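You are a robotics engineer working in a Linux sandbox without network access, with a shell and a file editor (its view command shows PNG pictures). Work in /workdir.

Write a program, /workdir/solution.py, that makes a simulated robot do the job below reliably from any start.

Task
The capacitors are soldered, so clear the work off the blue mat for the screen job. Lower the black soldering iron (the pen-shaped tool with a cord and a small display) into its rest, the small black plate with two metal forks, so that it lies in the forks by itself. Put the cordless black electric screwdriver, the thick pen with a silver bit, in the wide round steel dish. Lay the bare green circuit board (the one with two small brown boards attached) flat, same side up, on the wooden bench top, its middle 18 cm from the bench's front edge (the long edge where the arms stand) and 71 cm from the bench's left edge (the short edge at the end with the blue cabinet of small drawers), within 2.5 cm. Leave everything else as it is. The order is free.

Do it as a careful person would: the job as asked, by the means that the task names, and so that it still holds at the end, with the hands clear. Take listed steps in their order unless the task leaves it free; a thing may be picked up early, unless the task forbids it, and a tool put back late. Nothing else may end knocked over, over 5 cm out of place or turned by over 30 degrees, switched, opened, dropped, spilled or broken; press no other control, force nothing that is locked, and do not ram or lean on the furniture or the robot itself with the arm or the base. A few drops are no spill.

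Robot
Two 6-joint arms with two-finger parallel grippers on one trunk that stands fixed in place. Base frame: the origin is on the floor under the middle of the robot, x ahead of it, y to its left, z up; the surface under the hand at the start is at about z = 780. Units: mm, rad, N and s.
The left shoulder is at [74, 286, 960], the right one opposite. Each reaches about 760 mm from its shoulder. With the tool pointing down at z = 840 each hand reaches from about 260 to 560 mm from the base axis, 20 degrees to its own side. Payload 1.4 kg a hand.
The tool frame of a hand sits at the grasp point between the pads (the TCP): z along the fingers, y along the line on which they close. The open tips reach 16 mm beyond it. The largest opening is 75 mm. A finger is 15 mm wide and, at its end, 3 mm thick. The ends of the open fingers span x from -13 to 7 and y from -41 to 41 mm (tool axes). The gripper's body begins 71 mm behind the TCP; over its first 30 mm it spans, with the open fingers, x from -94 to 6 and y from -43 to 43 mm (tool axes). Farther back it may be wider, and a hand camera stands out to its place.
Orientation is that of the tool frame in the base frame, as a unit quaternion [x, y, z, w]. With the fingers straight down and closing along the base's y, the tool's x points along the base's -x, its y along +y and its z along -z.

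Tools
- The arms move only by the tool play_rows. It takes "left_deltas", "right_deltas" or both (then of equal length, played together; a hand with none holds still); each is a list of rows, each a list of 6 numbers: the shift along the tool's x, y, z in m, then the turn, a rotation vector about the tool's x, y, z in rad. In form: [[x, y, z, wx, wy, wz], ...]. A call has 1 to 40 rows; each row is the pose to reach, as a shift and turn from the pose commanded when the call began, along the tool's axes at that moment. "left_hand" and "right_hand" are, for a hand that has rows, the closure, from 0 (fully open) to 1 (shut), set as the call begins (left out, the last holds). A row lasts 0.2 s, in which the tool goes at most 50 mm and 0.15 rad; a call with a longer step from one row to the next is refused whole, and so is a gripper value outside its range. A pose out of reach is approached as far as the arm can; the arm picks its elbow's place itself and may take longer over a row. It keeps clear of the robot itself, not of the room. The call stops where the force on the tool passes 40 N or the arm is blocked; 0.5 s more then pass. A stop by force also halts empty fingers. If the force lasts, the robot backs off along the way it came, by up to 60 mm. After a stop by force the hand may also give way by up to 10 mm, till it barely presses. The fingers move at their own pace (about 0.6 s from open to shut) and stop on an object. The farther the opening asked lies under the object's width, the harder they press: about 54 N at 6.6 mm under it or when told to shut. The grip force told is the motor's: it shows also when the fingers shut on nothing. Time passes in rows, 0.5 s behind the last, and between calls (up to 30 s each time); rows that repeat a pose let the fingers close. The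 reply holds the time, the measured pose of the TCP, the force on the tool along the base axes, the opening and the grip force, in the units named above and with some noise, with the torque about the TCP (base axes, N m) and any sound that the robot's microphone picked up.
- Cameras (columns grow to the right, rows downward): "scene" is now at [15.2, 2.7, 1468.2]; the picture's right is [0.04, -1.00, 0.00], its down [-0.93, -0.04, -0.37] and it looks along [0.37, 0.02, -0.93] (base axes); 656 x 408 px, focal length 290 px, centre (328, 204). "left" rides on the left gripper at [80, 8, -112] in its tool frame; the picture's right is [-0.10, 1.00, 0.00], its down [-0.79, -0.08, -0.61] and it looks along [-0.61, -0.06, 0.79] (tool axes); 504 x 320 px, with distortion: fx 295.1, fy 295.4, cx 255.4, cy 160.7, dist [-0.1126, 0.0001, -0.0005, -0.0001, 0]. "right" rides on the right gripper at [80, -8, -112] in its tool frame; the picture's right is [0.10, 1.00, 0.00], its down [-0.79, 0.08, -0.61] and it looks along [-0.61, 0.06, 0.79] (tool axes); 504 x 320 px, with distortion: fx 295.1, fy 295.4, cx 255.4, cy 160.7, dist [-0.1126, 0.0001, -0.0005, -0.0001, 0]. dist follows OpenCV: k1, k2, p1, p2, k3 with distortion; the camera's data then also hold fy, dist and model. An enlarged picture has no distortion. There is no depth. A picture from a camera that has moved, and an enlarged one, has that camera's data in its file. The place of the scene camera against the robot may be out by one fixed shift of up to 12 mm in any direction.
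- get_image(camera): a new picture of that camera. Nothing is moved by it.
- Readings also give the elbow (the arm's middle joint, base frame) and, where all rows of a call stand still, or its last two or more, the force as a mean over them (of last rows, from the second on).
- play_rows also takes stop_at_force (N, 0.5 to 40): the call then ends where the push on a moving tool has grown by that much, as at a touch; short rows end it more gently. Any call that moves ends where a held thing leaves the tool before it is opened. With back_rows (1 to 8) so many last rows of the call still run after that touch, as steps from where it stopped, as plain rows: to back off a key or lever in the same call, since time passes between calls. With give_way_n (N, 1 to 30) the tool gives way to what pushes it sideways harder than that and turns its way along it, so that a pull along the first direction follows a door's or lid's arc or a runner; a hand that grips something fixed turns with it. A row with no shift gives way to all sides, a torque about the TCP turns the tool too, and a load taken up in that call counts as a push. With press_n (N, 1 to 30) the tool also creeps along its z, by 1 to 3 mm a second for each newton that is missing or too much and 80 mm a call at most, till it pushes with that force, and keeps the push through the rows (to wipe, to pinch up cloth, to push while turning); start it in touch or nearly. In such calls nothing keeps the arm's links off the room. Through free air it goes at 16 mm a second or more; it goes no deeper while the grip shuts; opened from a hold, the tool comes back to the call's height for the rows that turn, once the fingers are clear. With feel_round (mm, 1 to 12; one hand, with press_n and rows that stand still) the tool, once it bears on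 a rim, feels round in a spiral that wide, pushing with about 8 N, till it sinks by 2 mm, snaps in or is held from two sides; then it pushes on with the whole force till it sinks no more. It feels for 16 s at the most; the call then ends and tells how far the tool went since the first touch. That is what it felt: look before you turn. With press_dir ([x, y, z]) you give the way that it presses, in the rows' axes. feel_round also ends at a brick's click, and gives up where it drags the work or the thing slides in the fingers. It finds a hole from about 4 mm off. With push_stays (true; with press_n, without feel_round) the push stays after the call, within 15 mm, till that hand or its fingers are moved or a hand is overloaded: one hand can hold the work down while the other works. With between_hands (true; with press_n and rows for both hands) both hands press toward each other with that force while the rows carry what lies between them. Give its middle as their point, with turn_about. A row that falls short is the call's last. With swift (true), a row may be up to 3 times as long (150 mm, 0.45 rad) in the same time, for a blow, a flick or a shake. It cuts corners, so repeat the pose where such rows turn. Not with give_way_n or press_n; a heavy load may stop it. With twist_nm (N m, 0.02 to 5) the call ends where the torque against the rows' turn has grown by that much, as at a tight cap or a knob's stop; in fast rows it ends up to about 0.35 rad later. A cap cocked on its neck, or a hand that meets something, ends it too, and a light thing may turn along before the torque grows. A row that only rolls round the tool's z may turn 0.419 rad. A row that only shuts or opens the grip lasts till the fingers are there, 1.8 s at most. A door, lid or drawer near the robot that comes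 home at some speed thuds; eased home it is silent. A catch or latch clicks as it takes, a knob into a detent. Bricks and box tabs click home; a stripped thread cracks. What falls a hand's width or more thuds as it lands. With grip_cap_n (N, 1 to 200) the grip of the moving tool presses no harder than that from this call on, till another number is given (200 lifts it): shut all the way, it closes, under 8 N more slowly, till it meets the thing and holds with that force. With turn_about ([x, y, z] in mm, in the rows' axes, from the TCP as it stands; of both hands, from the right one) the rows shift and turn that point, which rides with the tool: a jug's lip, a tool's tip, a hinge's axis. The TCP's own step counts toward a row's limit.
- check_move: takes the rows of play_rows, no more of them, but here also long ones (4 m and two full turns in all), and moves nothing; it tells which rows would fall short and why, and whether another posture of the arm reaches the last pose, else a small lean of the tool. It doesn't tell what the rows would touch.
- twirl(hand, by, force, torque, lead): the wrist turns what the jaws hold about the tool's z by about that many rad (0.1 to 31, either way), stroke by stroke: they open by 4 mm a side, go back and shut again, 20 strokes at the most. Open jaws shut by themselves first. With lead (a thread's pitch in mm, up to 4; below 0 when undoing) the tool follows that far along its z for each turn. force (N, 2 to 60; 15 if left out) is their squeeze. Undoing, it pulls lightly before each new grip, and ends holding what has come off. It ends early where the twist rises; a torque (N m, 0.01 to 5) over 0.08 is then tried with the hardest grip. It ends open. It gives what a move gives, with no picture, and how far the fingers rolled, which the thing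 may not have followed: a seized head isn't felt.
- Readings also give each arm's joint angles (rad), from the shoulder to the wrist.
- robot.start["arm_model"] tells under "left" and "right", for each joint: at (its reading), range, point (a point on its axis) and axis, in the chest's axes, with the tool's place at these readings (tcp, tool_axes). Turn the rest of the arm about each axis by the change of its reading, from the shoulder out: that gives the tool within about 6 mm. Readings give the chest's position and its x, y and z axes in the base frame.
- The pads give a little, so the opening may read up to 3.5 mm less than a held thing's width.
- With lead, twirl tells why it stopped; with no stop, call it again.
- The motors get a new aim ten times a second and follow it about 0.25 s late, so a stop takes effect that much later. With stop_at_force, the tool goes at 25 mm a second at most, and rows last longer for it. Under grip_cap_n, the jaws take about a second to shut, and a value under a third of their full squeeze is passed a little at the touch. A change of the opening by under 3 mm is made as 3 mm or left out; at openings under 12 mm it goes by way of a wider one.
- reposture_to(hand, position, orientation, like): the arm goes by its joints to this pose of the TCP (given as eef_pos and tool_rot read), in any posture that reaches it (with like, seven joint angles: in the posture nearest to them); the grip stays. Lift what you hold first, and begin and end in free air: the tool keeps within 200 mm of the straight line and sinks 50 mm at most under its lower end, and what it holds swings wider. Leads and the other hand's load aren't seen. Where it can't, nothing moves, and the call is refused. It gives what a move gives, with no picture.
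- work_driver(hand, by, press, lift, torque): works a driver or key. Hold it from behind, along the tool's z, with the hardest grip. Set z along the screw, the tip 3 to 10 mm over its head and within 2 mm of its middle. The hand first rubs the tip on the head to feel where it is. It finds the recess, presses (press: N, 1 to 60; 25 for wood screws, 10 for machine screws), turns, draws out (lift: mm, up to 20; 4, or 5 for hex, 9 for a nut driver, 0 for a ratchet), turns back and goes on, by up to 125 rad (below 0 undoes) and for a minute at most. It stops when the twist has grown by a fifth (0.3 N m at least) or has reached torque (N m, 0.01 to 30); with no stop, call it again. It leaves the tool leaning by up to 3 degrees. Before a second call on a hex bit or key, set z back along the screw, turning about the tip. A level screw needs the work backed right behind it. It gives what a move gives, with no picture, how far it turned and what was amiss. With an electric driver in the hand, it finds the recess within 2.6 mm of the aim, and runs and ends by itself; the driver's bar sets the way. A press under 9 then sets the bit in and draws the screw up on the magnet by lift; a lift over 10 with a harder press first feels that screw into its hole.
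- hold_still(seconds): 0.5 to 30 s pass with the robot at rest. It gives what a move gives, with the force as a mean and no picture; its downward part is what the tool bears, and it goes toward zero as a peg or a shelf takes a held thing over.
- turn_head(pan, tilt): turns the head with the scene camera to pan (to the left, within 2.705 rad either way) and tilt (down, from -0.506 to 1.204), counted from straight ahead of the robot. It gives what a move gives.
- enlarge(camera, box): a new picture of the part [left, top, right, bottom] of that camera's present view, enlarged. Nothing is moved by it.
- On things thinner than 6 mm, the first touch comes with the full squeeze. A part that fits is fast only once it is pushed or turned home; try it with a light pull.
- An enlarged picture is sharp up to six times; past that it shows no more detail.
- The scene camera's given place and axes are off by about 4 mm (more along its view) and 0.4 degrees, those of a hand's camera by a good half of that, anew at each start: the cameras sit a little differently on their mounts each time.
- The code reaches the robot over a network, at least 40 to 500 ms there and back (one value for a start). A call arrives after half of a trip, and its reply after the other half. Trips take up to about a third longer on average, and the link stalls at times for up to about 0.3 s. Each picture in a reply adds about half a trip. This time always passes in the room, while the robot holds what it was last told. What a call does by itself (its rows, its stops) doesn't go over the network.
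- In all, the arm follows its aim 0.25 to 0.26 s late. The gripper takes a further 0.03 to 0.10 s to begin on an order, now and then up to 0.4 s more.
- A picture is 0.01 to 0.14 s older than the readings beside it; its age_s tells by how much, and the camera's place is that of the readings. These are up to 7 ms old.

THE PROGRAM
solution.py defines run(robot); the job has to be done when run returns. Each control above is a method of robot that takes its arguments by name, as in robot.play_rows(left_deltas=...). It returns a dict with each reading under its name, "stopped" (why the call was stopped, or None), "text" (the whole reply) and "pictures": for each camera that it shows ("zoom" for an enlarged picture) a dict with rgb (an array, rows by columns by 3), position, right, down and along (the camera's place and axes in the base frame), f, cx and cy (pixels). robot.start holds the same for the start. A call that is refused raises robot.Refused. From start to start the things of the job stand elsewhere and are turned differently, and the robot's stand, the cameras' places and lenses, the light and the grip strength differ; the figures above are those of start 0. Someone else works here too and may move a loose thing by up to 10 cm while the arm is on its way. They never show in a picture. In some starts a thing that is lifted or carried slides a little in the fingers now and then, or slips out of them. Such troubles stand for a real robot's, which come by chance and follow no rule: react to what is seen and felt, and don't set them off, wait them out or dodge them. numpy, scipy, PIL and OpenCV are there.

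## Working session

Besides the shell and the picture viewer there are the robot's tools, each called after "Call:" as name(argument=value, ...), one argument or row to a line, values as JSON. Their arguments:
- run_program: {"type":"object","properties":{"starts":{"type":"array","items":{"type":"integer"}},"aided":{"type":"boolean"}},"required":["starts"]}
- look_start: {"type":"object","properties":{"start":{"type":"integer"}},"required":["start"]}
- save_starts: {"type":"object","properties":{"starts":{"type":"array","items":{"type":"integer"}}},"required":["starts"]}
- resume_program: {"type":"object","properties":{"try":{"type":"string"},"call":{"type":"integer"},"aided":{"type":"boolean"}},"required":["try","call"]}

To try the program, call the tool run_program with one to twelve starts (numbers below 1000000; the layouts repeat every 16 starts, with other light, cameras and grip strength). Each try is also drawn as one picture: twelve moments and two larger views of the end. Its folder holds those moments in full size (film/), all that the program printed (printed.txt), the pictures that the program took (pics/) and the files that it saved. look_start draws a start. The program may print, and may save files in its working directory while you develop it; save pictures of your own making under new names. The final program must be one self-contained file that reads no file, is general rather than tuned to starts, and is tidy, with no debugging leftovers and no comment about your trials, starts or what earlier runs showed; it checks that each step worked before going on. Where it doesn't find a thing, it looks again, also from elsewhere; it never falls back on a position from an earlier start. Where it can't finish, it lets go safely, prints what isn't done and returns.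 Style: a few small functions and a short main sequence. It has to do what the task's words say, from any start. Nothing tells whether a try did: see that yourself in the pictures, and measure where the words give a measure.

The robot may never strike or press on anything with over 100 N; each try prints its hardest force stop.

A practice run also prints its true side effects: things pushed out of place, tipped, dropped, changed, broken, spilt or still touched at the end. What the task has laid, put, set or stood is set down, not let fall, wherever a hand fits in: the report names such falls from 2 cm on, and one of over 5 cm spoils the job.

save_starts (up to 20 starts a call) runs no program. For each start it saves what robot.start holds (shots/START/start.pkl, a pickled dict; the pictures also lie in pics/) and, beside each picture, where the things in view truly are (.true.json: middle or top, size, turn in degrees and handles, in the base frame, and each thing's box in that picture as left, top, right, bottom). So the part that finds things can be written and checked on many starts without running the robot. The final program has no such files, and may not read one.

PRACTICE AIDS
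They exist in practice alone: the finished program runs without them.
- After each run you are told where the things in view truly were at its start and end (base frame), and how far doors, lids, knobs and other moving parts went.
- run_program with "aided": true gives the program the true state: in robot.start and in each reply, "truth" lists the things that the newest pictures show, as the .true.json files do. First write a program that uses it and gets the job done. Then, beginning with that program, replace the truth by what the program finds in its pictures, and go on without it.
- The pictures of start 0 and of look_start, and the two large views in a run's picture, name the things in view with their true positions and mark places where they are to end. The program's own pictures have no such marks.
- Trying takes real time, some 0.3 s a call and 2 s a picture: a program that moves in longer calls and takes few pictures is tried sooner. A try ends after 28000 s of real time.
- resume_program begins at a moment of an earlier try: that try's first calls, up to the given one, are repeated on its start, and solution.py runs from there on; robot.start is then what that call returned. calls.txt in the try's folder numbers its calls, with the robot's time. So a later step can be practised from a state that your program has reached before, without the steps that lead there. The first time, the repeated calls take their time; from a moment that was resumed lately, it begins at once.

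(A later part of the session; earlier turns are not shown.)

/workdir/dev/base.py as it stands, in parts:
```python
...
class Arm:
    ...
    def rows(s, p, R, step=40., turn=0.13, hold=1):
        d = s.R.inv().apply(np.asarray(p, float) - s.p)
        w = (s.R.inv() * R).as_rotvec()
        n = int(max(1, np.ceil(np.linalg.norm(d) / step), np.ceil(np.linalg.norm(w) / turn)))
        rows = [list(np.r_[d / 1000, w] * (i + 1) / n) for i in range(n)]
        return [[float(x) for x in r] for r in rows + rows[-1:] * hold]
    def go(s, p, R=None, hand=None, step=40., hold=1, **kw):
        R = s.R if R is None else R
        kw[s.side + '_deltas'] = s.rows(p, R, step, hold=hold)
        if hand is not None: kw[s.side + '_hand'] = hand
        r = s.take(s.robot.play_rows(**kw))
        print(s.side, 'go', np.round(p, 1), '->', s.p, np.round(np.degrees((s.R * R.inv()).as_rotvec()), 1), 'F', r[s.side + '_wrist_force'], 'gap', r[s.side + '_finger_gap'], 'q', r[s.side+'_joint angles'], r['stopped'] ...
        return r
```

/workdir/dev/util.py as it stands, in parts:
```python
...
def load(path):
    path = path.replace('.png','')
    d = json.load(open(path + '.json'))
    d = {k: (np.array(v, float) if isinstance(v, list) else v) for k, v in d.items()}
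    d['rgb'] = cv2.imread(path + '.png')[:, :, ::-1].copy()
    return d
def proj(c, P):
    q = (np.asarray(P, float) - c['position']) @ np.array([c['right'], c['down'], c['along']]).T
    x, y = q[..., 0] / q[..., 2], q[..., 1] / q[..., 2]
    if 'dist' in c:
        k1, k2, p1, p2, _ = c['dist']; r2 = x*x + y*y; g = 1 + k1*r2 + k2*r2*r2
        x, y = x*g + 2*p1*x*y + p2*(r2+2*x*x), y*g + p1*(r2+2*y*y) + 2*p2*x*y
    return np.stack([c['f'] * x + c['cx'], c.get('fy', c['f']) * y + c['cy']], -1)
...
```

View /workdir/v/a.png

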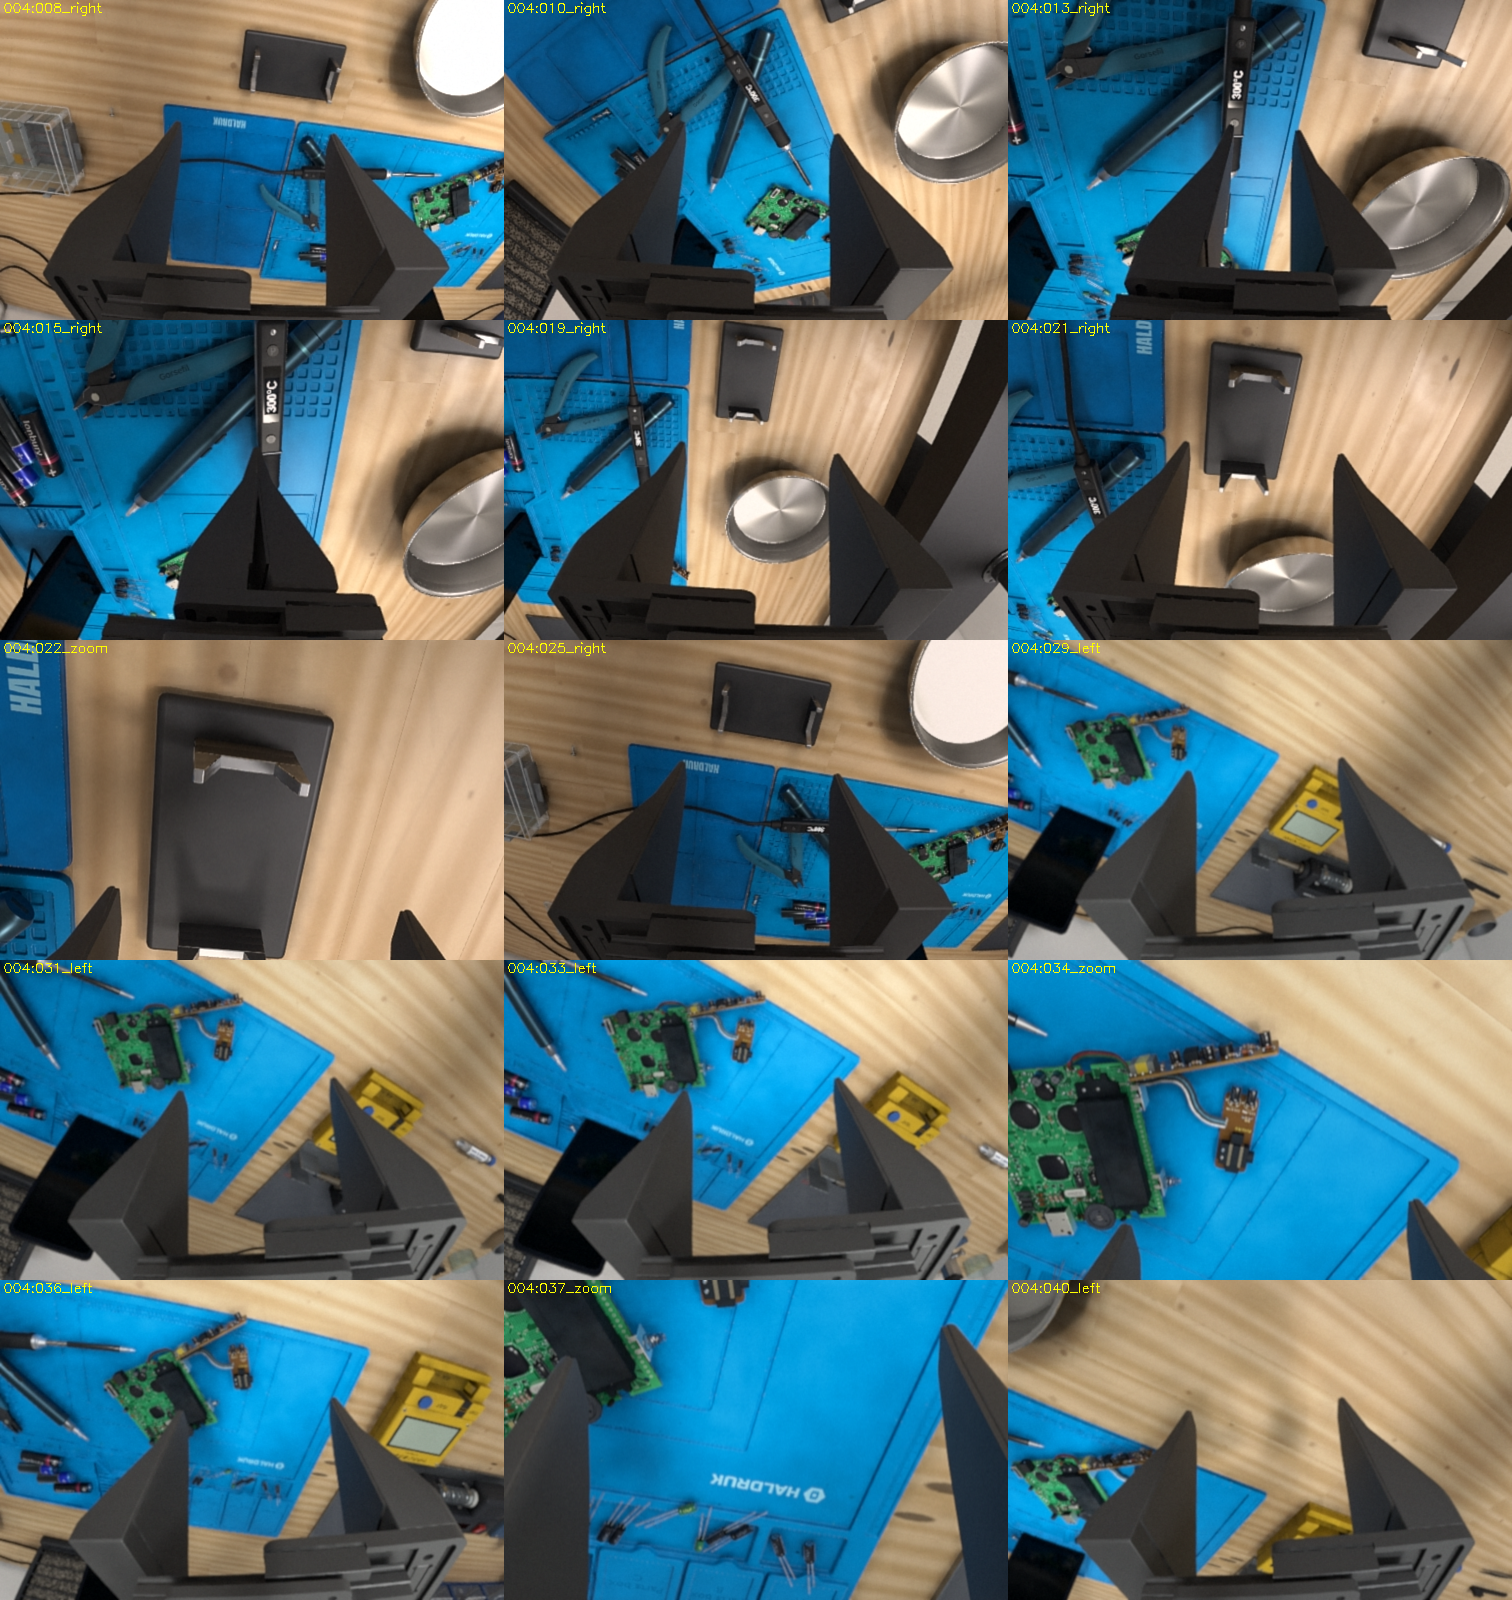

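```bash
cd /workdir; cat > dev/kin.py <<'EOF'
import numpy as np, pickle
from scipy.spatial.transform import Rotation as Rot
s=pickle.load(open('/workdir/shots/0/start.pkl','rb'))
J=[0,1,3,4,5,6]
class Kin:
    def __init__(k, side):
        m=s['arm_model'][side]; k.chest=np.array(s['chest position'])
        k.at=np.array(m['at'])[J]; k.rng=np.array(m['range'])[J]; k.pt=np.array(m['point'])[J]+k.chest; k.ax=np.array(m['axis'])[J]
        k.tcp=np.array(m['tcp'])+k.chest; k.R=np.array(m['tool_axes']).T
    def fk(k,q):
        R=np.eye(3); t=np.zeros(3); A=[];P=[]
        Rs=Rot.from_rotvec(k.ax*(q-k.at)[:,None]).as_matrix()
        for i in range(6):
            A.append(R@k.ax[i]); P.append(R@k.pt[i]+t)
            t=t+R@(k.pt[i]-Rs[i]@k.pt[i]); R=R@Rs[i]
        p=R@k.tcp+t; A=np.array(A)
        return p,R@k.R,np.vstack([np.cross(A,p-np.array(P)).T,A.T*300])
    def ik(k,p,R):
        q=np.array([0.2,0.6,1.2,1.2,1.57,0.])
        for _ in range(40):
            pp,RR,Jm=k.fk(q)
            e=np.r_[p-pp,Rot.from_matrix(R@RR.T).as_rotvec()*300]
            if np.abs(e).max()<0.3: break
            d=np.linalg.solve(Jm.T@Jm+25*np.eye(6),Jm.T@e)
            q=q+d*min(1,0.4/np.abs(d).max())
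        return q,np.abs(e).max()
def tool(yaw,pitch=0,roll=0):
    return (Rot.from_euler('ZXY',[yaw,roll,-pitch],degrees=True)*Rot.from_quat([0,1,0,0])).as_matrix()
if __name__=='__main__':
    np.set_printoptions(precision=2,suppress=True,linewidth=200)
    K={a:Kin(a) for a in ['left','right']}
    print(K['right'].fk(np.array([0.445, 1.141, 0.553, 1.354, 1.564, -0.976]))[0])
    def ok(q,e): return e<1 and q[2]>0.6 and abs(q[3])<1.49 and abs(q[5])<2.0 and 0.1<q[4]<3.0
    for off in [(0,0),(0,50),(0,100),(50,0)]:
        print('offset',off)
        for name,P,yaws in [('iron',(519,-122,803),[90,-90]),('sd',(545,-131,797),[45,-135]),('board',(553,47,804),[35,-145,-55,125])]:
            for side in K:
                for yaw in yaws:
                    for roll in [0,10,-10,20,-20]:
                        for pitch in sorted(range(-50,51,5),key=abs):
                            res=[K[side].ik(np.array(P)+[off[0],off[1],dz],tool(yaw,pitch,roll)) for dz in (0,50)]
                            if all(ok(*r) for r in res):
                                print('  ',name,side,'yaw',yaw,'roll',roll,'pitch',pitch,res[0][0],res[1][0][2:4]); break
                        else: continue
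                        if pitch==0 or name!='iron' and abs(pitch)<30: break
EOF
time python3 dev/kin.py
```

```text
[ 534.03 -113.09  857.45]
offset (0, 0)
   iron left yaw -90 roll 10 pitch 40 [ 0.68  1.19  0.78  0.58  1.14 -0.82] [0.65 0.75]
   iron left yaw -90 roll 20 pitch 30 [ 0.75  1.16  0.84  0.55  1.41 -0.86] [0.72 0.71]
   iron right yaw 90 roll 0 pitch 0 [ 0.45  1.13  0.79  1.22  1.57 -1.12] [0.6  1.41]
   iron right yaw -90 roll 0 pitch 0 [0.28 0.96 1.13 1.05 1.57 1.85] [1.02 1.21]
   sd right yaw 45 roll 0 pitch 15 [ 0.33  1.05  0.97  0.89  1.46 -0.44] [0.84 1.06]
   board left yaw 35 roll 0 pitch 35 [0.57 1.14 0.8  0.94 2.13 1.11] [0.63 1.12]
   board left yaw 35 roll -10 pitch 15 [0.45 1.11 0.82 0.93 1.71 1.06] [0.65 1.11]
   board left yaw -145 roll 0 pitch -15 [ 0.62  1.17  0.78  1.1   1.82 -1.92] [0.62 1.28]
   board left yaw -55 roll 0 pitch 25 [ 0.45  1.07  0.92  0.77  1.36 -0.47] [0.78 0.94]
   board right yaw 35 roll 0 pitch 35 [0.61 1.1  0.93 0.5  1.57 0.  ] [0.82 0.66]
   board right yaw 35 roll 10 pitch 35 [0.56 1.1  0.93 0.5  1.4  0.06] [0.82 0.66]
   board right yaw 35 roll -10 pitch 35 [ 0.67  1.1   0.93  0.5   1.74 -0.06] [0.81 0.66]
   board right yaw 35 roll 20 pitch 35 [0.51 1.12 0.92 0.49 1.23 0.12] [0.81 0.64]
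   board right yaw 35 roll -20 pitch 35 [ 0.71  1.13  0.91  0.49  1.92 -0.12] [0.81 0.64]
offset (0, 50)
   iron left yaw -90 roll 0 pitch 45 [ 0.56  1.14  0.89  0.63  0.93 -0.85] [0.78 0.79]
   iron left yaw -90 roll 10 pitch 30 [ 0.65  1.13  0.84  0.71  1.26 -0.89] [0.7  0.88]
   iron left yaw -90 roll 20 pitch 20 [ 0.73  1.09  0.92  0.64  1.53 -0.9 ] [0.8 0.8]
   iron right yaw 90 roll 0 pitch 15 [ 0.46  1.09  0.86  1.08  1.34 -1.1 ] [0.69 1.26]
   iron right yaw 90 roll 10 pitch 35 [ 0.33  1.15  0.8   1.13  0.94 -1.16] [0.63 1.32]
   iron right yaw 90 roll -10 pitch 0 [ 0.56  1.06  0.94  0.99  1.66 -1.01] [0.81 1.16]
   iron right yaw -90 roll 0 pitch 0 [0.38 1.04 0.97 1.13 1.57 1.95] [0.84 1.3 ]
   sd right yaw 45 roll 0 pitch 20 [ 0.41  1.04  0.99  0.78  1.45 -0.35] [0.87 0.95]
   board left yaw 35 roll 0 pitch 25 [0.44 1.07 0.9  0.94 1.95 1.01] [0.75 1.12]
   board left yaw -145 roll 0 pitch -20 [ 0.56  0.99  1.18  0.84  1.89 -1.99] [1.1  0.99]
   board left yaw -55 roll 0 pitch 20 [ 0.37  1.06  0.92  0.87  1.38 -0.56] [0.78 1.04]
   board right yaw 35 roll 0 pitch 40 [0.69 1.18 0.8  0.46 1.62 0.06] [0.68 0.62]
   board right yaw 35 roll 10 pitch 40 [0.64 1.17 0.84 0.43 1.46 0.13] [0.72 0.58]
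   board right yaw 35 roll -10 pitch 40 [ 0.73  1.21  0.76  0.48  1.78 -0.02] [0.63 0.65]
   board right yaw 35 roll 20 pitch 40 [0.59 1.17 0.86 0.38 1.29 0.21] [0.76 0.53]
   board right yaw 35 roll -20 pitch 45 [ 0.78  1.14  0.97  0.26  1.94 -0.13] [0.9  0.39]
offset (0, 100)
   iron left yaw -90 roll 0 pitch 35 [ 0.52  1.11  0.88  0.82  1.05 -0.96] [0.74 0.99]
   iron left yaw -90 roll 10 pitch 20 [ 0.62  1.09  0.89  0.82  1.39 -0.95] [0.74 1.  ]
   iron left yaw -90 roll -10 pitch 50 [ 0.43  1.16  0.87  0.78  0.73 -0.91] [0.76 0.93]
   iron left yaw -90 roll 20 pitch 5 [ 0.72  1.14  0.82  0.86  1.73 -0.89] [0.66 1.04]
   iron right yaw 90 roll 0 pitch 25 [ 0.49  1.1   0.84  0.98  1.19 -1.03] [0.68 1.16]
   iron right yaw 90 roll 10 pitch 45 [ 0.38  1.13  0.88  0.92  0.79 -1.04] [0.76 1.09]
   iron right yaw 90 roll -10 pitch 10 [ 0.6   1.08  0.89  0.93  1.52 -0.98] [0.74 1.1 ]
   iron right yaw 90 roll -20 pitch 0 [ 0.68  1.06  0.99  0.82  1.79 -0.93] [0.88 0.98]
   iron right yaw -90 roll 0 pitch -10 [0.42 1.07 0.96 1.04 1.41 2.  ] [0.84 1.21]
   iron right yaw -90 roll 10 pitch -15 [0.42 0.89 1.35 0.64 1.4  1.99] [1.28 0.79]
   iron right yaw -90 roll 20 pitch -15 [0.44 0.79 1.59 0.34 1.48 1.99] [1.53 0.49]
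   sd left yaw 45 roll -20 pitch 5 [0.52 1.16 0.81 0.81 1.57 1.33] [0.67 0.98]
   sd left yaw -135 roll 20 pitch 0 [ 0.66  1.09  0.96  0.75  1.53 -1.69] [0.85 0.9 ]
   sd right yaw 45 roll 0 pitch 25 [ 0.49  1.05  0.98  0.69  1.45 -0.27] [0.87 0.84]
   board left yaw 35 roll 0 pitch 15 [0.3  1.09 0.85 1.04 1.78 0.9 ] [0.69 1.22]
   board left yaw -55 roll 0 pitch 15 [ 0.3   1.07  0.9   0.97  1.41 -0.64] [0.74 1.15]
   board right yaw 35 roll 0 pitch 50 [0.76 1.2  0.86 0.21 1.68 0.1 ] [0.78 0.36]
   board right yaw 35 roll 10 pitch 50 [0.72 1.19 0.91 0.17 1.54 0.2 ] [0.84 0.3 ]
   board right yaw 35 roll -10 pitch 50 [ 0.8   1.24  0.8   0.25  1.83 -0.01] [0.71 0.4 ]
   board right yaw 35 roll 20 pitch 45 [0.67 1.27 0.72 0.33 1.37 0.29] [0.61 0.48]
   board right yaw 35 roll -20 pitch 50 [ 0.84  1.28  0.73  0.27  1.97 -0.12] [0.64 0.42]
offset (50, 0)
   iron left yaw -90 roll 20 pitch 45 [ 0.63  1.24  0.76  0.39  1.13 -0.91] [0.65 0.55]
   iron right yaw 90 roll 0 pitch 35 [ 0.23  1.15  0.79  1.05  0.98 -1.29] [0.62 1.23]
   iron right yaw 90 roll -10 pitch 5 [ 0.41  1.12  0.81  1.01  1.56 -1.17] [0.64 1.2 ]
   iron right yaw 90 roll -20 pitch 0 [ 0.46  0.99  1.13  0.71  1.72 -1.14] [1.03 0.86]
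   iron right yaw -90 roll 0 pitch -15 [0.18 1.18 0.77 1.15 1.31 1.76] [0.61 1.32]
   iron right yaw -90 roll 10 pitch 0 [0.27 1.   1.07 0.91 1.62 1.84] [0.95 1.07]
   sd right yaw 45 roll 0 pitch 25 [ 0.28  1.12  0.85  0.78  1.36 -0.46] [0.71 0.95]
   board left yaw 35 roll -10 pitch 40 [0.53 1.14 0.86 0.66 2.13 1.06] [0.74 0.83]
   board left yaw 35 roll -20 pitch 20 [0.41 1.13 0.85 0.69 1.69 1.05] [0.71 0.86]
   board left yaw -145 roll 10 pitch -20 [ 0.57  1.18  0.81  0.85  1.83 -1.97] [0.69 1.01]
   board left yaw -55 roll 0 pitch 35 [ 0.38  1.16  0.8   0.65  1.25 -0.49] [0.65 0.83]
   board left yaw -55 roll 10 pitch 30 [ 0.44  1.13  0.84  0.63  1.45 -0.53] [0.7 0.8]
   board left yaw -55 roll -10 pitch 40 [ 0.33  1.19  0.76  0.66  1.06 -0.43] [0.61 0.84]
   board left yaw -55 roll 20 pitch 25 [ 0.5   1.13  0.87  0.6   1.66 -0.56] [0.74 0.77]
   board right yaw 35 roll 0 pitch 45 [ 0.56  1.15  0.91  0.3   1.54 -0.03] [0.82 0.44]
   board right yaw 35 roll 10 pitch 45 [0.52 1.17 0.88 0.31 1.38 0.06] [0.79 0.45]
   board right yaw 35 roll -10 pitch 45 [ 0.61  1.15  0.92  0.28  1.69 -0.13] [0.84 0.42]
   board right yaw 35 roll 20 pitch 45 [0.47 1.2  0.86 0.3  1.23 0.15] [0.77 0.44]
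   board right yaw 35 roll -20 pitch 45 [ 0.65  1.16  0.93  0.24  1.85 -0.22] [0.86 0.38]
real	0m49.546s
user	0m49.471s
sys	0m0.074s
```

```bash
cd /workdir; cat > dev/reg.py <<'EOF'
import sys; sys.path.insert(0,'/workdir/dev')
from util import *
from scipy.spatial.transform import Rotation as Rot
TOP=780.
X0,Y0,NX,NY=150.,-450.,660,950
GX,GY=np.meshgrid(X0+np.arange(NX),Y0+np.arange(NY),indexing='ij')
def sample(c,P):
    q=(P-c['position'])@np.array([c['right'],c['down'],c['along']]).T
    m=proj(c,P).astype(np.float32)
    h,w=c['rgb'].shape[:2]
    ok=(q[...,2]>0)&(np.hypot(q[...,0],q[...,1])<1.3*q[...,2])&(m[...,0]>1)&(m[...,0]<w-2)&(m[...,1]>1)&(m[...,1]<h-2)
    return cv2.remap(c['rgb'],m[...,0],m[...,1],cv2.INTER_LINEAR).astype(np.float32),ok
def classes(im):
    im=cv2.GaussianBlur(im,(0,0),0.7); r,g,b=im[...,0],im[...,1],im[...,2]
    blue=(b-r>0.55*b)&(b>75)&(b>g)
    wood=(r-b>0.10*r)&(r>70)&(r>0.97*g)&(r-b<0.62*r)
    return blue,wood
def mblur(a,m,s):
    return cv2.GaussianBlur(a*m,(0,0),s)/(cv2.GaussianBlur(m,(0,0),s)+1e-3)
def feats(im,ok,s):
    blue,wood=classes(im)
    m=cv2.morphologyEx(((blue|wood)&ok).astype(np.uint8),cv2.MORPH_CLOSE,np.ones((3,3),np.uint8))
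    m=cv2.erode(m,np.ones((3,3),np.uint8)).astype(np.float32)
    out=[]
    L=np.log(im[...,1]+im[...,2]+20); C=(im[...,2]-im[...,0])/(im[...,2]+im[...,0]+20)
    for a,floor in((L,0.015),(C,0.05)):
        d=mblur(a,m,s)-mblur(a,m,4*s)
        out.append(d/np.sqrt(mblur(d*d,m,6*s)+floor**2))
    return np.dstack(out),m
class Map:
    def __init__(s,pics):
        P=np.dstack([GX,GY,np.full(GX.shape,TOP+1.5)])
        s.im=np.zeros(GX.shape+(3,),np.float32); s.ok=np.zeros(GX.shape,bool)
        for c in pics:
            im,ok=sample(c,P); s.im[ok]=im[ok]; s.ok|=ok
        s.P=P
        s.F={k:feats(s.im[::k,::k] if k==1 else cv2.GaussianBlur(s.im,(0,0),k*0.4)[::k,::k],s.ok[::k,::k],1.0) for k in (1,2,4)}
def moved(c,w,t,about):
    R=Rot.from_rotvec(w); c=dict(c)
    for k in('right','down','along'): c[k]=R.apply(c[k])
    c['position']=about+R.apply(c['position']-about)+t
    return c
def register(M,c0,tcp,dbg=None):
    c=c0; 
    # coarse shift search
    k=4; P=M.P[::k,::k]; Fm,mm=M.F[k]
    best=None
    for yaw in (-4,0,4):
        cc=moved(c0,np.radians([0,0,yaw]),0,tcp)
        im,ok=sample(dict(cc,rgb=cv2.GaussianBlur(c0['rgb'],(0,0),1.2)),P); ok&=np.linalg.norm(P-cc['position'],axis=-1)<2.0*(cc['position'][2]-TOP)
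        F,m=feats(im,ok,1.0)
        n=12
        sc=cv2.matchTemplate(cv2.copyMakeBorder(Fm*mm[...,None],n,n,n,n,0),F*m[...,None],cv2.TM_CCORR)
        i=np.unravel_index(sc.argmax(),sc.shape)
        if best is None or sc[i]>best[0]: best=(sc[i],cc,(np.array(i)-n)*k)
    c=best[1]; d=best[2]; h=c['position'][2]-TOP
    c=moved(c,np.array([d[1],-d[0],0])/h*0.6,np.r_[d*0.4,0],c['position'])
    for k,its in((4,8),(2,6),(1,4)):
        Fm,mm=M.F[k]; P=M.P[::k,::k]
        near=np.linalg.norm(P-c['position'],axis=-1)<2.2*(c['position'][2]-TOP)
        ii,jj=np.nonzero(near); sl=(slice(ii.min(),ii.max()),slice(jj.min(),jj.max()))
        P,Fm,mm,near=P[sl],Fm[sl],mm[sl],near[sl]
        rgb=cv2.GaussianBlur(c0['rgb'],(0,0),max(0.3,0.4*k*295/(c['position'][2]-TOP)/1.3))
        for it in range(its):
            im,ok=sample(dict(c,rgb=rgb),P)
            F,m=feats(im,ok&near,1.0)
            m=m*mm
            ncc=mblur((F*Fm).sum(-1),m,8)/np.sqrt(mblur((F*F).sum(-1),m,8)*mblur((Fm*Fm).sum(-1),m,8)+0.01)
            w=m*np.clip(ncc+0.2,0.05,1)**2
            s=m>0; s[1::2]=False
            v=P[s]-c['position']; A=(F+Fm)/2
            gx,gy=np.gradient(A,k,axis=(0,1)); H=np.zeros((6,6)); b=np.zeros(6)
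            for ch in range(2):
                g=np.stack([gx[...,ch][s],gy[...,ch][s]],-1); g=np.c_[g,-(g*v[:,:2]).sum(1)/v[:,2]]
                J=np.c_[np.cross(v,g),g]; r=(F-Fm)[...,ch][s]; ww=w[s]/(1+r*r)
                H+=J.T@(J*ww[:,None]); b+=J.T@(r*ww)
            x=np.linalg.solve(H+np.diag([1e3]*3+[0.05]*3),b)*1.5
            c=moved(c,x[:3],x[3:],c['position'])
        score=(ncc*m).sum()/m.sum()
    if dbg: cv2.imwrite(dbg,np.hstack([np.dstack([F[...,0],Fm[...,0],Fm[...,0]])*m[...,None]*60+128,im[...,::-1]]).clip(0,255).astype(np.uint8))
    return c,score,m.sum(),x
def tool_of(c,side):
    sg=1 if side=='left' else -1
    A=np.array([[-0.098*sg,0.9952,0.0],[-0.788,-0.078*sg,-0.611],[-0.608,-0.06*sg,0.7915]])
    R=Rot.from_matrix(np.array([c['right'],c['down'],c['along']]).T@A)
    return c['position']-R.apply([80,8*sg,-112]),R
if __name__=='__main__':
    import time
    d='runs/004_start0/pics/'
    M=Map([load(d+'005_zoom'),load(d+'004_zoom')] if 0 else [load(f) for f in sorted(glob.glob(d+'*zoom.png'))[:2]][::-1])
    for f in sorted(glob.glob(d+'*t.png')):
        c0=load(f); side='left' if 'left' in f else 'right'
        p0,R0=tool_of(c0,side); t=time.time()
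        c,sc,n,x=register(M,c0,p0,'v/r_'+f.split('/')[-1])
        p,R=tool_of(c,side)
        print(f[-13:],p0.round(0),'dp',(p-p0).round(1),'dw',np.degrees((R*R0.inv()).as_rotvec()).round(1),'sc %.2f n %d t %.1f'%(sc,n,time.time()-t),x[3:].round(2))
EOF
python3 dev/reg.py
```

```text
/000_left.png [ 269.   42. 1016.] dp [  0.7 -10.2   2.9] dw [-0.  -2.1  0.8] sc 0.62 n 191160 t 1.3 [-0.12 -0.03 -0.08]
000_right.png [ 290. -166. 1016.] dp [  3.6 -16.8  -0.8] dw [-2.6  2.6  3.3] sc 0.65 n 171415 t 1.4 [-0.11 -0.04 -0.09]
008_right.png [ 400. -250.  962.] dp [  0.2 -11.    0.3] dw [-1.9  3.1  2.9] sc 0.54 n 121373 t 1.1 [-0.01  0.03  0.  ]
010_right.png [ 494. -162.  937.] dp [  6.2 -17.5  -1.8] dw [-2.7  3.2  3. ] sc 0.53 n 131524 t 1.0 [-0.1  -0.01 -0.09]
013_right.png [ 502. -125.  860.] dp [  1.  -22.9  -4. ] dw [-3.7  0.2  3.1] sc 0.11 n 64311 t 0.8 [-0.19  0.37  0.47]
015_right.png [ 532. -113.  854.] dp [ -0.8 -20.4  -9.8] dw [-3.7  4.9  3.3] sc 0.47 n 54489 t 0.7 [-0.18  0.07 -0.01]
019_right.png [ 390. -228.  957.] dp [32.2 -5.4 27. ] dw [ 0.1 -3.6  3.7] sc 0.53 n 144786 t 1.0 [ 1.55 -2.09 -1.16]
021_right.png [ 403. -223.  871.] dp [  6.1 -15.5   0.2] dw [-2.3  3.3  3.4] sc 0.57 n 62860 t 0.8 [-0.01  0.11 -0.1 ]
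025_right.png [ 409. -220.  930.] dp [  1.2 -11.3  -0.5] dw [-1.9  3.2  3.4] sc 0.60 n 99361 t 1.0 [-0.1   0.05 -0.09]
/029_left.png [399. 150. 963.] dp [ 0.8 -9.7  2.2] dw [ 1.  -2.2  1.1] sc 0.67 n 94422 t 1.3 [-0.05  0.11 -0.02]
/031_left.png [461. 111. 946.] dp [ 1.5 -9.7  2.5] dw [ 0.9 -2.1  1.1] sc 0.66 n 94759 t 1.2 [ 0.01 -0.01  0.  ]
/033_left.png [475. 101. 928.] dp [ 1.7 -9.3  2.4] dw [ 0.8 -2.   1.1] sc 0.65 n 93841 t 1.2 [-0.    0.02  0.01]
/036_left.png [478. 108. 914.] dp [ 0.9 -8.2  1.8] dw [ 0.9 -2.2  1.2] sc 0.59 n 102565 t 1.1 [-0.01  0.03  0.01]
/040_left.png [357. 139. 853.] dp [ 1.2 -9.2  3.3] dw [ 0.9 -2.   1. ] sc 0.81 n 61260 t 0.7 [-0.  0.  0.]
```

```bash
cd /workdir; cat >> dev/base.py <<'EOF'

def tool(yaw, pitch=0, roll=0):
    return Rot.from_euler('ZXY', [yaw, roll, -pitch], degrees=True) * Rot.from_quat([0, 1, 0, 0])

def project(c, P):
    q = (np.asarray(P, float) - c['position']) @ np.array([c['right'], c['down'], c['along']]).T
    return q[:2] / q[2] * c['f'] + [c['cx'], c['cy']]

def zoom(robot, c, P, k):
    u, v = project(c, P); w, h = 656 / k, 408 / k
    l, t = np.clip(u - w / 2, 0, 656 - w), np.clip(v - h / 2, 0, 408 - h)
    return robot.enlarge(camera='scene', box=[int(l), int(t), int(l + w), int(t + h)])
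EOF
cat dev/base.py - > solution.py <<'EOF'
import json
def run(robot):
    L, R = Arm(robot, 'left'), Arm(robot, 'right')
    park = {'left': ([200, 450, 990], tool(45, 0)), 'right': ([200, -450, 990], tool(-45, 0))}
    L.go(*park['left']); R.go(*park['right'])
    robot.turn_head(pan=0.0, tilt=1.0)
    r = robot.get_image(camera='scene'); c = r['pictures']['scene']
    T = r['truth']; T = T['things'] if isinstance(T, dict) else T
    json.dump(T, open('truth.json', 'w'))
    T = {t['name']: np.array(t.get('centre', t.get('top'))) for t in T}
    k = 850 / c['f']
    for P in ([280, 210, 780], [280, -210, 780], [600, 210, 780], [600, -210, 780]):
        zoom(robot, c, P, k)
    for n in ('soldering iron', 'green circuit board', 'soldering iron rest'):
        zoom(robot, c, T[n], 5.5)
    for pan in (-0.8, 0.8):
        robot.turn_head(pan=pan, tilt=1.0)
        c = robot.get_image(camera='scene')['pictures']['scene']
    zoom(robot, c, [350, 900, 780], 2.5)
    def pic(a): robot.get_image(camera=a.side)
    def go2(a, p, Q, **kw):
        a.go(p, Q, **kw); a.go(p, Q); pic(a)
    print(robot.check_move(right_deltas=R.rows([400, -300, 850], tool(0), step=400, turn=3, hold=0) + [R.rows([x, -300, 850], tool(0), step=900, turn=3, hold=0)[0] for x in range(500, 570, 6)])['text'][:900])
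    go2(R, [400, -230, 930], tool(60, 10))
    go2(R, T['soldering iron'] + [0, -22, 90], tool(90, 15, -15))
    go2(R, T['soldering iron'] + [0, -22, 50], tool(90, 15, -15), hand=0.55)
    go2(R, T['electric screwdriver'] + [-7, -7, 60], tool(45, 27))
    go2(R, T['soldering iron rest'] + [0, 0, 90], tool(90, 10))
    go2(R, T['steel parts dish'] + [0, 0, 100], tool(45, 10))
    R.go(*park['right'])
    go2(L, [400, 200, 930], tool(0, 10))
    go2(L, T['green circuit board'] + [-7, 10, 90], tool(-55, 38))
    go2(L, T['green circuit board'] + [-7, 10, 50], tool(35, 30, -20), hand=0.5)
EOF
```

```text
(no output)
```

Call:
run_program(
  starts=[0,1,2,3,4,5,6,7,8,9,13,15],
  aided=true,
)

```text
start 0: the program ran to its end; ended at 48 s after 45 calls; force stops 0; side effects: none; picture: runs/005_start0/film.png
truly, at the start (base frame, mm): soldering iron middle [519.0, -100.0, 797.0], turned -89.0 degrees; soldering iron cradle top [410.0, -220.0, 806.0], turned -90.0 degrees; electric screwdriver middle [552.0, -124.0, 790.0], turned -135.0 degrees; steel parts dish middle [344.0, -48.0, 801.0], turned 120.0 degrees; green circuit board middle [560.0, 37.0, 789.0], turned -55.0 degrees; workbench front strip top [305.0, 0.0, 780.0], turned -90.0 degrees; soldering iron rest middle [410.0, -220.0, 802.0], turned -90.0 degrees; brown power board middle [491.0, 65.0, 792.0], turned to -0.0 degrees (shut -12.0, open 35.0); four-wire ribbon middle [508.0, 71.0, 788.0], turned to 0.0 degrees (shut -35.0, open 5.0); brown headphone board middle [520.0, 102.0, 786.0], turned to 0.0 degrees (shut -30.0, open 30.0); wire nippers middle [582.0, -155.0, 786.0], turned -90.0 degrees; nippers handle middle [598.0, -191.0, 788.0], turned to -0.0 degrees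 (shut 0.0, open 21.0); tester key middle [495.0, 266.0, 807.0], slid to -0.0 (shut 0.0, open 2.0); volume wheel middle [591.0, 58.0, 790.0], turned to -0.0 degrees (shut 0.0, open 240.0); narrow sorting mat middle [610.0, -276.0, 782.0], turned -90.0 degrees; tester spring contact middle [476.0, 315.0, 790.0], slid to -0.0 (shut 0.0, open 2.0)
truly, at the end (base frame, mm): soldering iron middle [519.0, -100.0, 797.0], turned -89.0 degrees; soldering iron cradle top [410.0, -220.0, 806.0], turned -90.0 degrees; electric screwdriver middle [552.0, -124.0, 790.0], turned -135.0 degrees; steel parts dish middle [344.0, -48.0, 801.0], turned 120.0 degrees; green circuit board middle [560.0, 37.0, 789.0], turned -55.0 degrees; workbench front strip top [305.0, 0.0, 780.0], turned -90.0 degrees; old 100 F capacitor c5 middle [571.0, 47.0, 788.0], turned -55.0 degrees; old 100 F capacitor c6 middle [575.0, 41.0, 788.0], turned -55.0 degrees; old 10 F capacitor c4 middle [530.0, 16.0, 788.0], turned -55.0 degrees; old 10 F capacitor c3 middle [534.0, 9.0, 789.0], turned -55.0 degrees; volume wheel middle [591.0, 58.0, 790.0], turned to -0.0 degrees (shut 0.0, open 240.0); four-wire ribbon middle [508.0, 71.0, 788.0], turned to 0.0 degrees (shut -35.0, open 5.0); old 1 F capacitor c2 middle [579.0, -2.0, 788.0], turned -55.0 degrees; old 33 F capacitor c7 middle [494.0, 60.0, 792.0], turned -49.0 degrees; brown power board middle [491.0, 65.0, 792.0], turned to -0.0 degrees (shut -12.0, open 35.0); old 100 F capacitor c1 middle [614.0, 24.0, 789.0], turned -55.0 degrees
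truly, parts that move: brown power board turns from -12 (shut) to 35 (open) degrees: -0 at the start, -0 to -0 on the way, -0 at the end; four-wire ribbon turns from -35 (shut) to 5 (open) degrees: 0 at the start, 0 to 0 on the way, 0 at the end; brown headphone board turns from -30 (shut) to 30 (open) degrees: 0 at the start, 0 to 0 on the way, 0 at the end; nippers handle turns from 0 (shut) to 21 (open) degrees: -0 at the start, -0 to -0 on the way, -0 at the end; tester key slides from 0 (shut) to 2 (open) mm: -0 at the start, -0 to -0 on the way, -0 at the end; volume wheel turns from 0 (shut) to 240 (open) degrees: -0 at the start, -0 to -0 on the way, -0 at the end; tester spring contact slides from 0 (shut) to 2 (open) mm: -0 at the start, -0 to -0 on the way, -0 at the end; handheld battery drawer slides from 0 (shut) to 58 (open) mm: 0.1 at the start, 0.1 to 0.1 on the way, 0.1 at the end
.796, 1.433, -1.171] None []
right go [ 519. -122.  887.] -> [ 519.6 -121.   887.6] [-0.  -0.4  0.3] F [-1.5, -1.3, 1.3] gap 75.0 q [0.407, 0.644, 0.0, 1.356, 0.796, 1.433, -1.18] None []
right go [ 519. -122.  847.] -> [ 520.5 -120.6  849.7] [-0.  -0.2  0.1] F [0.8, 0.1, 1.7] gap 33.5 q [0.407, 0.688, 0.0, 1.44, 0.668, 1.431, -1.178] None []
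right go [ 519. -122.  847.] -> [ 518.3 -122.2  844.7] [-0.1  0.2  0.1] F [0.3, -0.2, 1.4] gap 33.5 q [0.405, 0.688, 0.0, 1.457, 0.658, 1.431, -1.178] None []
right go [ 545. -131.  850.] -> [ 543.8 -129.9  850.3] [-0.3  0.   0.6] F [-4.2, 0.0, 0.6] gap 33.5 q [0.307, 0.782, 0.0, 1.276, 0.663, 1.36, -0.445] None []
right go [ 545. -131.  850.] -> [ 545.9 -129.7  850.4] [ 0.1 -0.4 -0.1] F [3.8, 1.4, 1.8] gap 33.5 q [0.304, 0.782, 0.0, 1.276, 0.653, 1.36, -0.433] None []
right go [ 410. -220.  892.] -> [ 410.6 -218.9  885.1] [ 0.5  1.1 -0.4] F [4.6, 0.6, -0.2] gap 33.5 q [0.26, 0.398, 0.0, 1.703, 1.009, 1.389, -1.3] None []
right go [ 410. -220.  892.] -> [ 409.5 -221.1  892.3] [ 0.1 -0.   0.1] F [4.6, 1.4, -0.1] gap 33.5 q [0.26, 0.372, 0.0, 1.714, 1.011, 1.4, -1.307] None []
right go [344. -48. 901.] -> [342.9 -49.2 904.8] [ 0.4 -0.3  0. ] F [-2.9, -3.3, -0.8] gap 33.5 q [0.726, 0.431, 0.0, 1.581, 0.946, 1.559, -0.058] None []
right go [344. -48. 901.] -> [343.2 -49.2 900.3] [-0.2  0.1  0.1] F [-2.7, -3.1, 0.3] gap 33.5 q [0.728, 0.447, 0.0, 1.578, 0.946, 1.562, -0.058] None []
right go [ 200 -450  990] -> [ 201.1 -446.8  990.5] [-0.4 -0.3 -0.2] F [-1.3, 1.4, -0.9] gap 33.5 q [-0.801, -0.101, 0.0, 1.878, 1.356, 1.573, -0.012] None []
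left go [400 200 930] -> [399.5 201.6 932.1] [-0.3 -0.4  0.3] F [-4.3, 2.0, -1.9] gap 75.0 q [0.269, 0.319, 0.0, 1.628, 1.018, 1.614, 0.272] None []
left go [400 200 930] -> [402.  201.  930.1] [ 0.1 -0.2  0. ] F [-4.0, 1.4, -1.8] gap 75.0 q [0.272, 0.337, 0.0, 1.611, 1.023, 1.62, 0.269] None []
left go [553.  47. 879.] -> [553.4  48.  880. ] [ 0.3 -0.   0.3] F [3.0, -0.3, 1.7] gap 75.0 q [0.41, 0.785, 0.0, 1.211, 0.559, 1.251, -0.449] None []
left go [553.  47. 879.] -> [553.   46.7 879.4] [ 0.1  0.2 -0. ] F [-3.4, 1.4, 0.5] gap 75.0 q [0.41, 0.787, 0.0, 1.211, 0.559, 1.243, -0.452] None []
left go [553.  47. 839.] -> [553.1  45.2 838.1] [-0.6 -0.1 -0.7] F [-4.2, 3.2, 0.6] gap 38.0 q [0.499, 0.792, 0.0, 1.375, 0.426, 1.878, 1.108] None []
left go [553.  47. 839.] -> [553.   46.6 838.4] [-0.   0.1 -0.4] F [-4.8, 3.7, -0.2] gap 38.0 q [0.501, 0.794, 0.0, 1.368, 0.44, 1.888, 1.112] None []

start 1: the program ran to its end; ended at 49 s after 45 calls; force stops 0; side effects: none; picture: runs/005_start1/film.png
truly, at the start (base frame, mm): soldering iron middle [519.0, -50.0, 797.0], turned -89.0 degrees; soldering iron cradle top [410.0, -170.0, 806.0], turned -90.0 degrees; electric screwdriver middle [552.0, -74.0, 790.0], turned -135.0 degrees; steel parts dish middle [265.0, 17.0, 801.0], turned 162.0 degrees; green circuit board middle [560.0, 87.0, 789.0], turned -55.0 degrees; workbench front strip top [305.0, 50.0, 780.0], turned -90.0 degrees; soldering iron rest middle [410.0, -170.0, 802.0], turned -90.0 degrees; brown power board middle [491.0, 115.0, 792.0], turned to -0.0 degrees (shut -12.0, open 35.0); four-wire ribbon middle [508.0, 121.0, 788.0], turned to 0.0 degrees (shut -35.0, open 5.0); brown headphone board middle [520.0, 152.0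, 786.0], turned to 0.0 degrees (shut -30.0, open 30.0); wire nippers middle [582.0, -105.0, 786.0], turned -90.0 degrees; nippers handle middle [598.0, -141.0, 788.0], turned to -0.0 degrees (shut 0.0, open 21.0); narrow sorting mat middle [610.0, -226.0, 782.0], turned -90.0 degrees; tester key middle [495.0, 316.0, 807.0], slid to -0.0 (shut 0.0, open 2.0); volume wheel middle [591.0, 108.0, 790.0], turned to -0.0 degrees (shut 0.0, open 240.0); tester spring contact middle [476.0, 365.0, 790.0], slid to -0.0 (shut 0.0, open 2.0)
truly, at the end (base frame, mm): soldering iron middle [519.0, -50.0, 797.0], turned -89.0 degrees; soldering iron cradle top [410.0, -170.0, 806.0], turned -90.0 degrees; electric screwdriver middle [552.0, -74.0, 790.0], turned -135.0 degrees; steel parts dish middle [265.0, 17.0, 801.0], turned 162.0 degrees; green circuit board middle [560.0, 87.0, 789.0], turned -55.0 degrees; workbench front strip top [305.0, 50.0, 780.0], turned -90.0 degrees; old 100 F capacitor c5 middle [571.0, 97.0, 788.0], turned -55.0 degrees; old 100 F capacitor c6 middle [575.0, 91.0, 788.0], turned -55.0 degrees; old 10 F capacitor c4 middle [530.0, 66.0, 788.0], turned -55.0 degrees; old 10 F capacitor c3 middle [534.0, 59.0, 789.0], turned -55.0 degrees; volume wheel middle [591.0, 108.0, 790.0], turned to -0.0 degrees (shut 0.0, open 240.0); four-wire ribbon middle [508.0, 121.0, 788.0], turned to 0.0 degrees (shut -35.0, open 5.0); old 33 F capacitor c7 middle [494.0, 110.0, 792.0], turned -49.0 degrees; old 1 F capacitor c2 middle [579.0, 48.0, 788.0], turned -55.0 degrees; brown power board middle [491.0, 115.0, 792.0], turned to -0.0 degrees (shut -12.0, open 35.0); old 100 F capacitor c8 middle [485.0, 121.0, 794.0], turned -49.0 degrees
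truly, parts that move: brown power board turns from -12 (shut) to 35 (open) degrees: -0 at the start, -0 to -0 on the way, -0 at the end; four-wire ribbon turns from -35 (shut) to 5 (open) degrees: 0 at the start, 0 to 0 on the way, 0 at the end; brown headphone board turns from -30 (shut) to 30 (open) degrees: 0 at the start, 0 to 0 on the way, 0 at the end; nippers handle turns from 0 (shut) to 21 (open) degrees: -0 at the start, -0 to -0 on the way, -0 at the end; tester key slides from 0 (shut) to 2 (open) mm: -0 at the start, -0 to -0 on the way, -0 at the end; volume wheel turns from 0 (shut) to 240 (open) degrees: -0 at the start, -0 to -0 on the way, -0 at the end; tester spring contact slides from 0 (shut) to 2 (open) mm: -0 at the start, -0 to -0 on the way, -0 at the end; handheld battery drawer slides from 0 (shut) to 58 (open) mm: 0.1 at the start, 0.1 to 0.1 on the way, 0.1 at the end
0 q [0.504, 0.726, 0.0, 1.208, 0.848, 1.457, -1.08] None []
right go [519. -72. 887.] -> [518.1 -71.6 886.5] [0.1 0.2 0.2] F [-3.9, -2.5, -0.3] gap 75.0 q [0.503, 0.737, 0.0, 1.206, 0.848, 1.463, -1.086] None []
right go [519. -72. 847.] -> [522.8 -69.6 849.5] [ 0.2 -0.7  0.2] F [-3.5, -1.4, 2.0] gap 33.6 q [0.503, 0.775, 0.0, 1.292, 0.709, 1.466, -1.086] None []
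right go [519. -72. 847.] -> [519.1 -71.8 844.4] [-0.2 -0.   0. ] F [-2.7, -2.4, -0.3] gap 33.6 q [0.503, 0.777, 0.0, 1.309, 0.705, 1.466, -1.086] None []
right go [545. -81. 850.] -> [543.2 -82.8 850.5] [-0.6  0.2  0.5] F [-2.9, -1.0, 0.3] gap 33.6 q [0.398, 0.85, 0.0, 1.152, 0.707, 1.403, -0.36] None []
right go [545. -81. 850.] -> [545.2 -81.3 851.2] [-0.1 -0.2 -0.2] F [-3.3, -1.5, 0.5] gap 33.6 q [0.4, 0.852, 0.0, 1.152, 0.695, 1.403, -0.346] None []
right go [ 410. -170.  892.] -> [ 411.9 -168.5  885.6] [ 0.6  0.6 -0.4] F [7.6, 2.9, 0.1] gap 33.6 q [0.387, 0.449, 0.0, 1.632, 1.0, 1.396, -1.168] None []
right go [ 410. -170.  892.] -> [ 410.  -170.2  890.7] [ 0.1  0.2 -0.4] F [2.4, 1.9, -0.9] gap 33.6 q [0.389, 0.433, 0.0, 1.634, 1.012, 1.408, -1.169] None []
right go [265.  17. 901.] -> [261.   14.5 904.4] [ 0.1 -0.   1. ] F [-2.2, -4.0, -1.2] gap 33.6 q [0.995, 0.417, 0.0, 1.602, 0.946, 1.604, 0.19] None []
right go [265.  17. 901.] -> [264.   16.6 901.1] [-0.2 -0.3 -0. ] F [-2.3, -3.3, -0.4] gap 33.6 q [0.993, 0.436, 0.0, 1.59, 0.944, 1.611, 0.204] None []
right go [ 200 -450  990] -> [ 197.8 -448.   989.5] [-0.1 -0.1 -0.6] F [-2.2, 2.3, -2.8] gap 33.6 q [-0.817, -0.101, 0.0, 1.883, 1.356, 1.571, -0.021] None []
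left go [400 200 930] -> [396.2 199.2 934.2] [-0.4 -0.6 -0.4] F [1.7, 0.6, 0.3] gap 75.0 q [0.278, 0.307, 0.0, 1.637, 1.019, 1.613, 0.269] None []
left go [400 200 930] -> [402.3 199.7 929.8] [ 0.  -0.2 -0.1] F [-2.7, 2.0, -1.4] gap 75.0 q [0.274, 0.339, 0.0, 1.611, 1.021, 1.618, 0.269] None []
left go [553.  97. 879.] -> [551.6 100.  880.8] [0.8 0.4 0.3] F [-5.4, 2.3, 0.2] gap 75.0 q [0.314, 0.712, 0.0, 1.325, 0.557, 1.203, -0.539] None []
left go [553.  97. 879.] -> [556.5  95.8 883. ] [-0.3 -0.9 -0.2] F [-2.4, 0.8, 0.2] gap 75.0 q [0.312, 0.714, 0.0, 1.326, 0.529, 1.189, -0.539] None []
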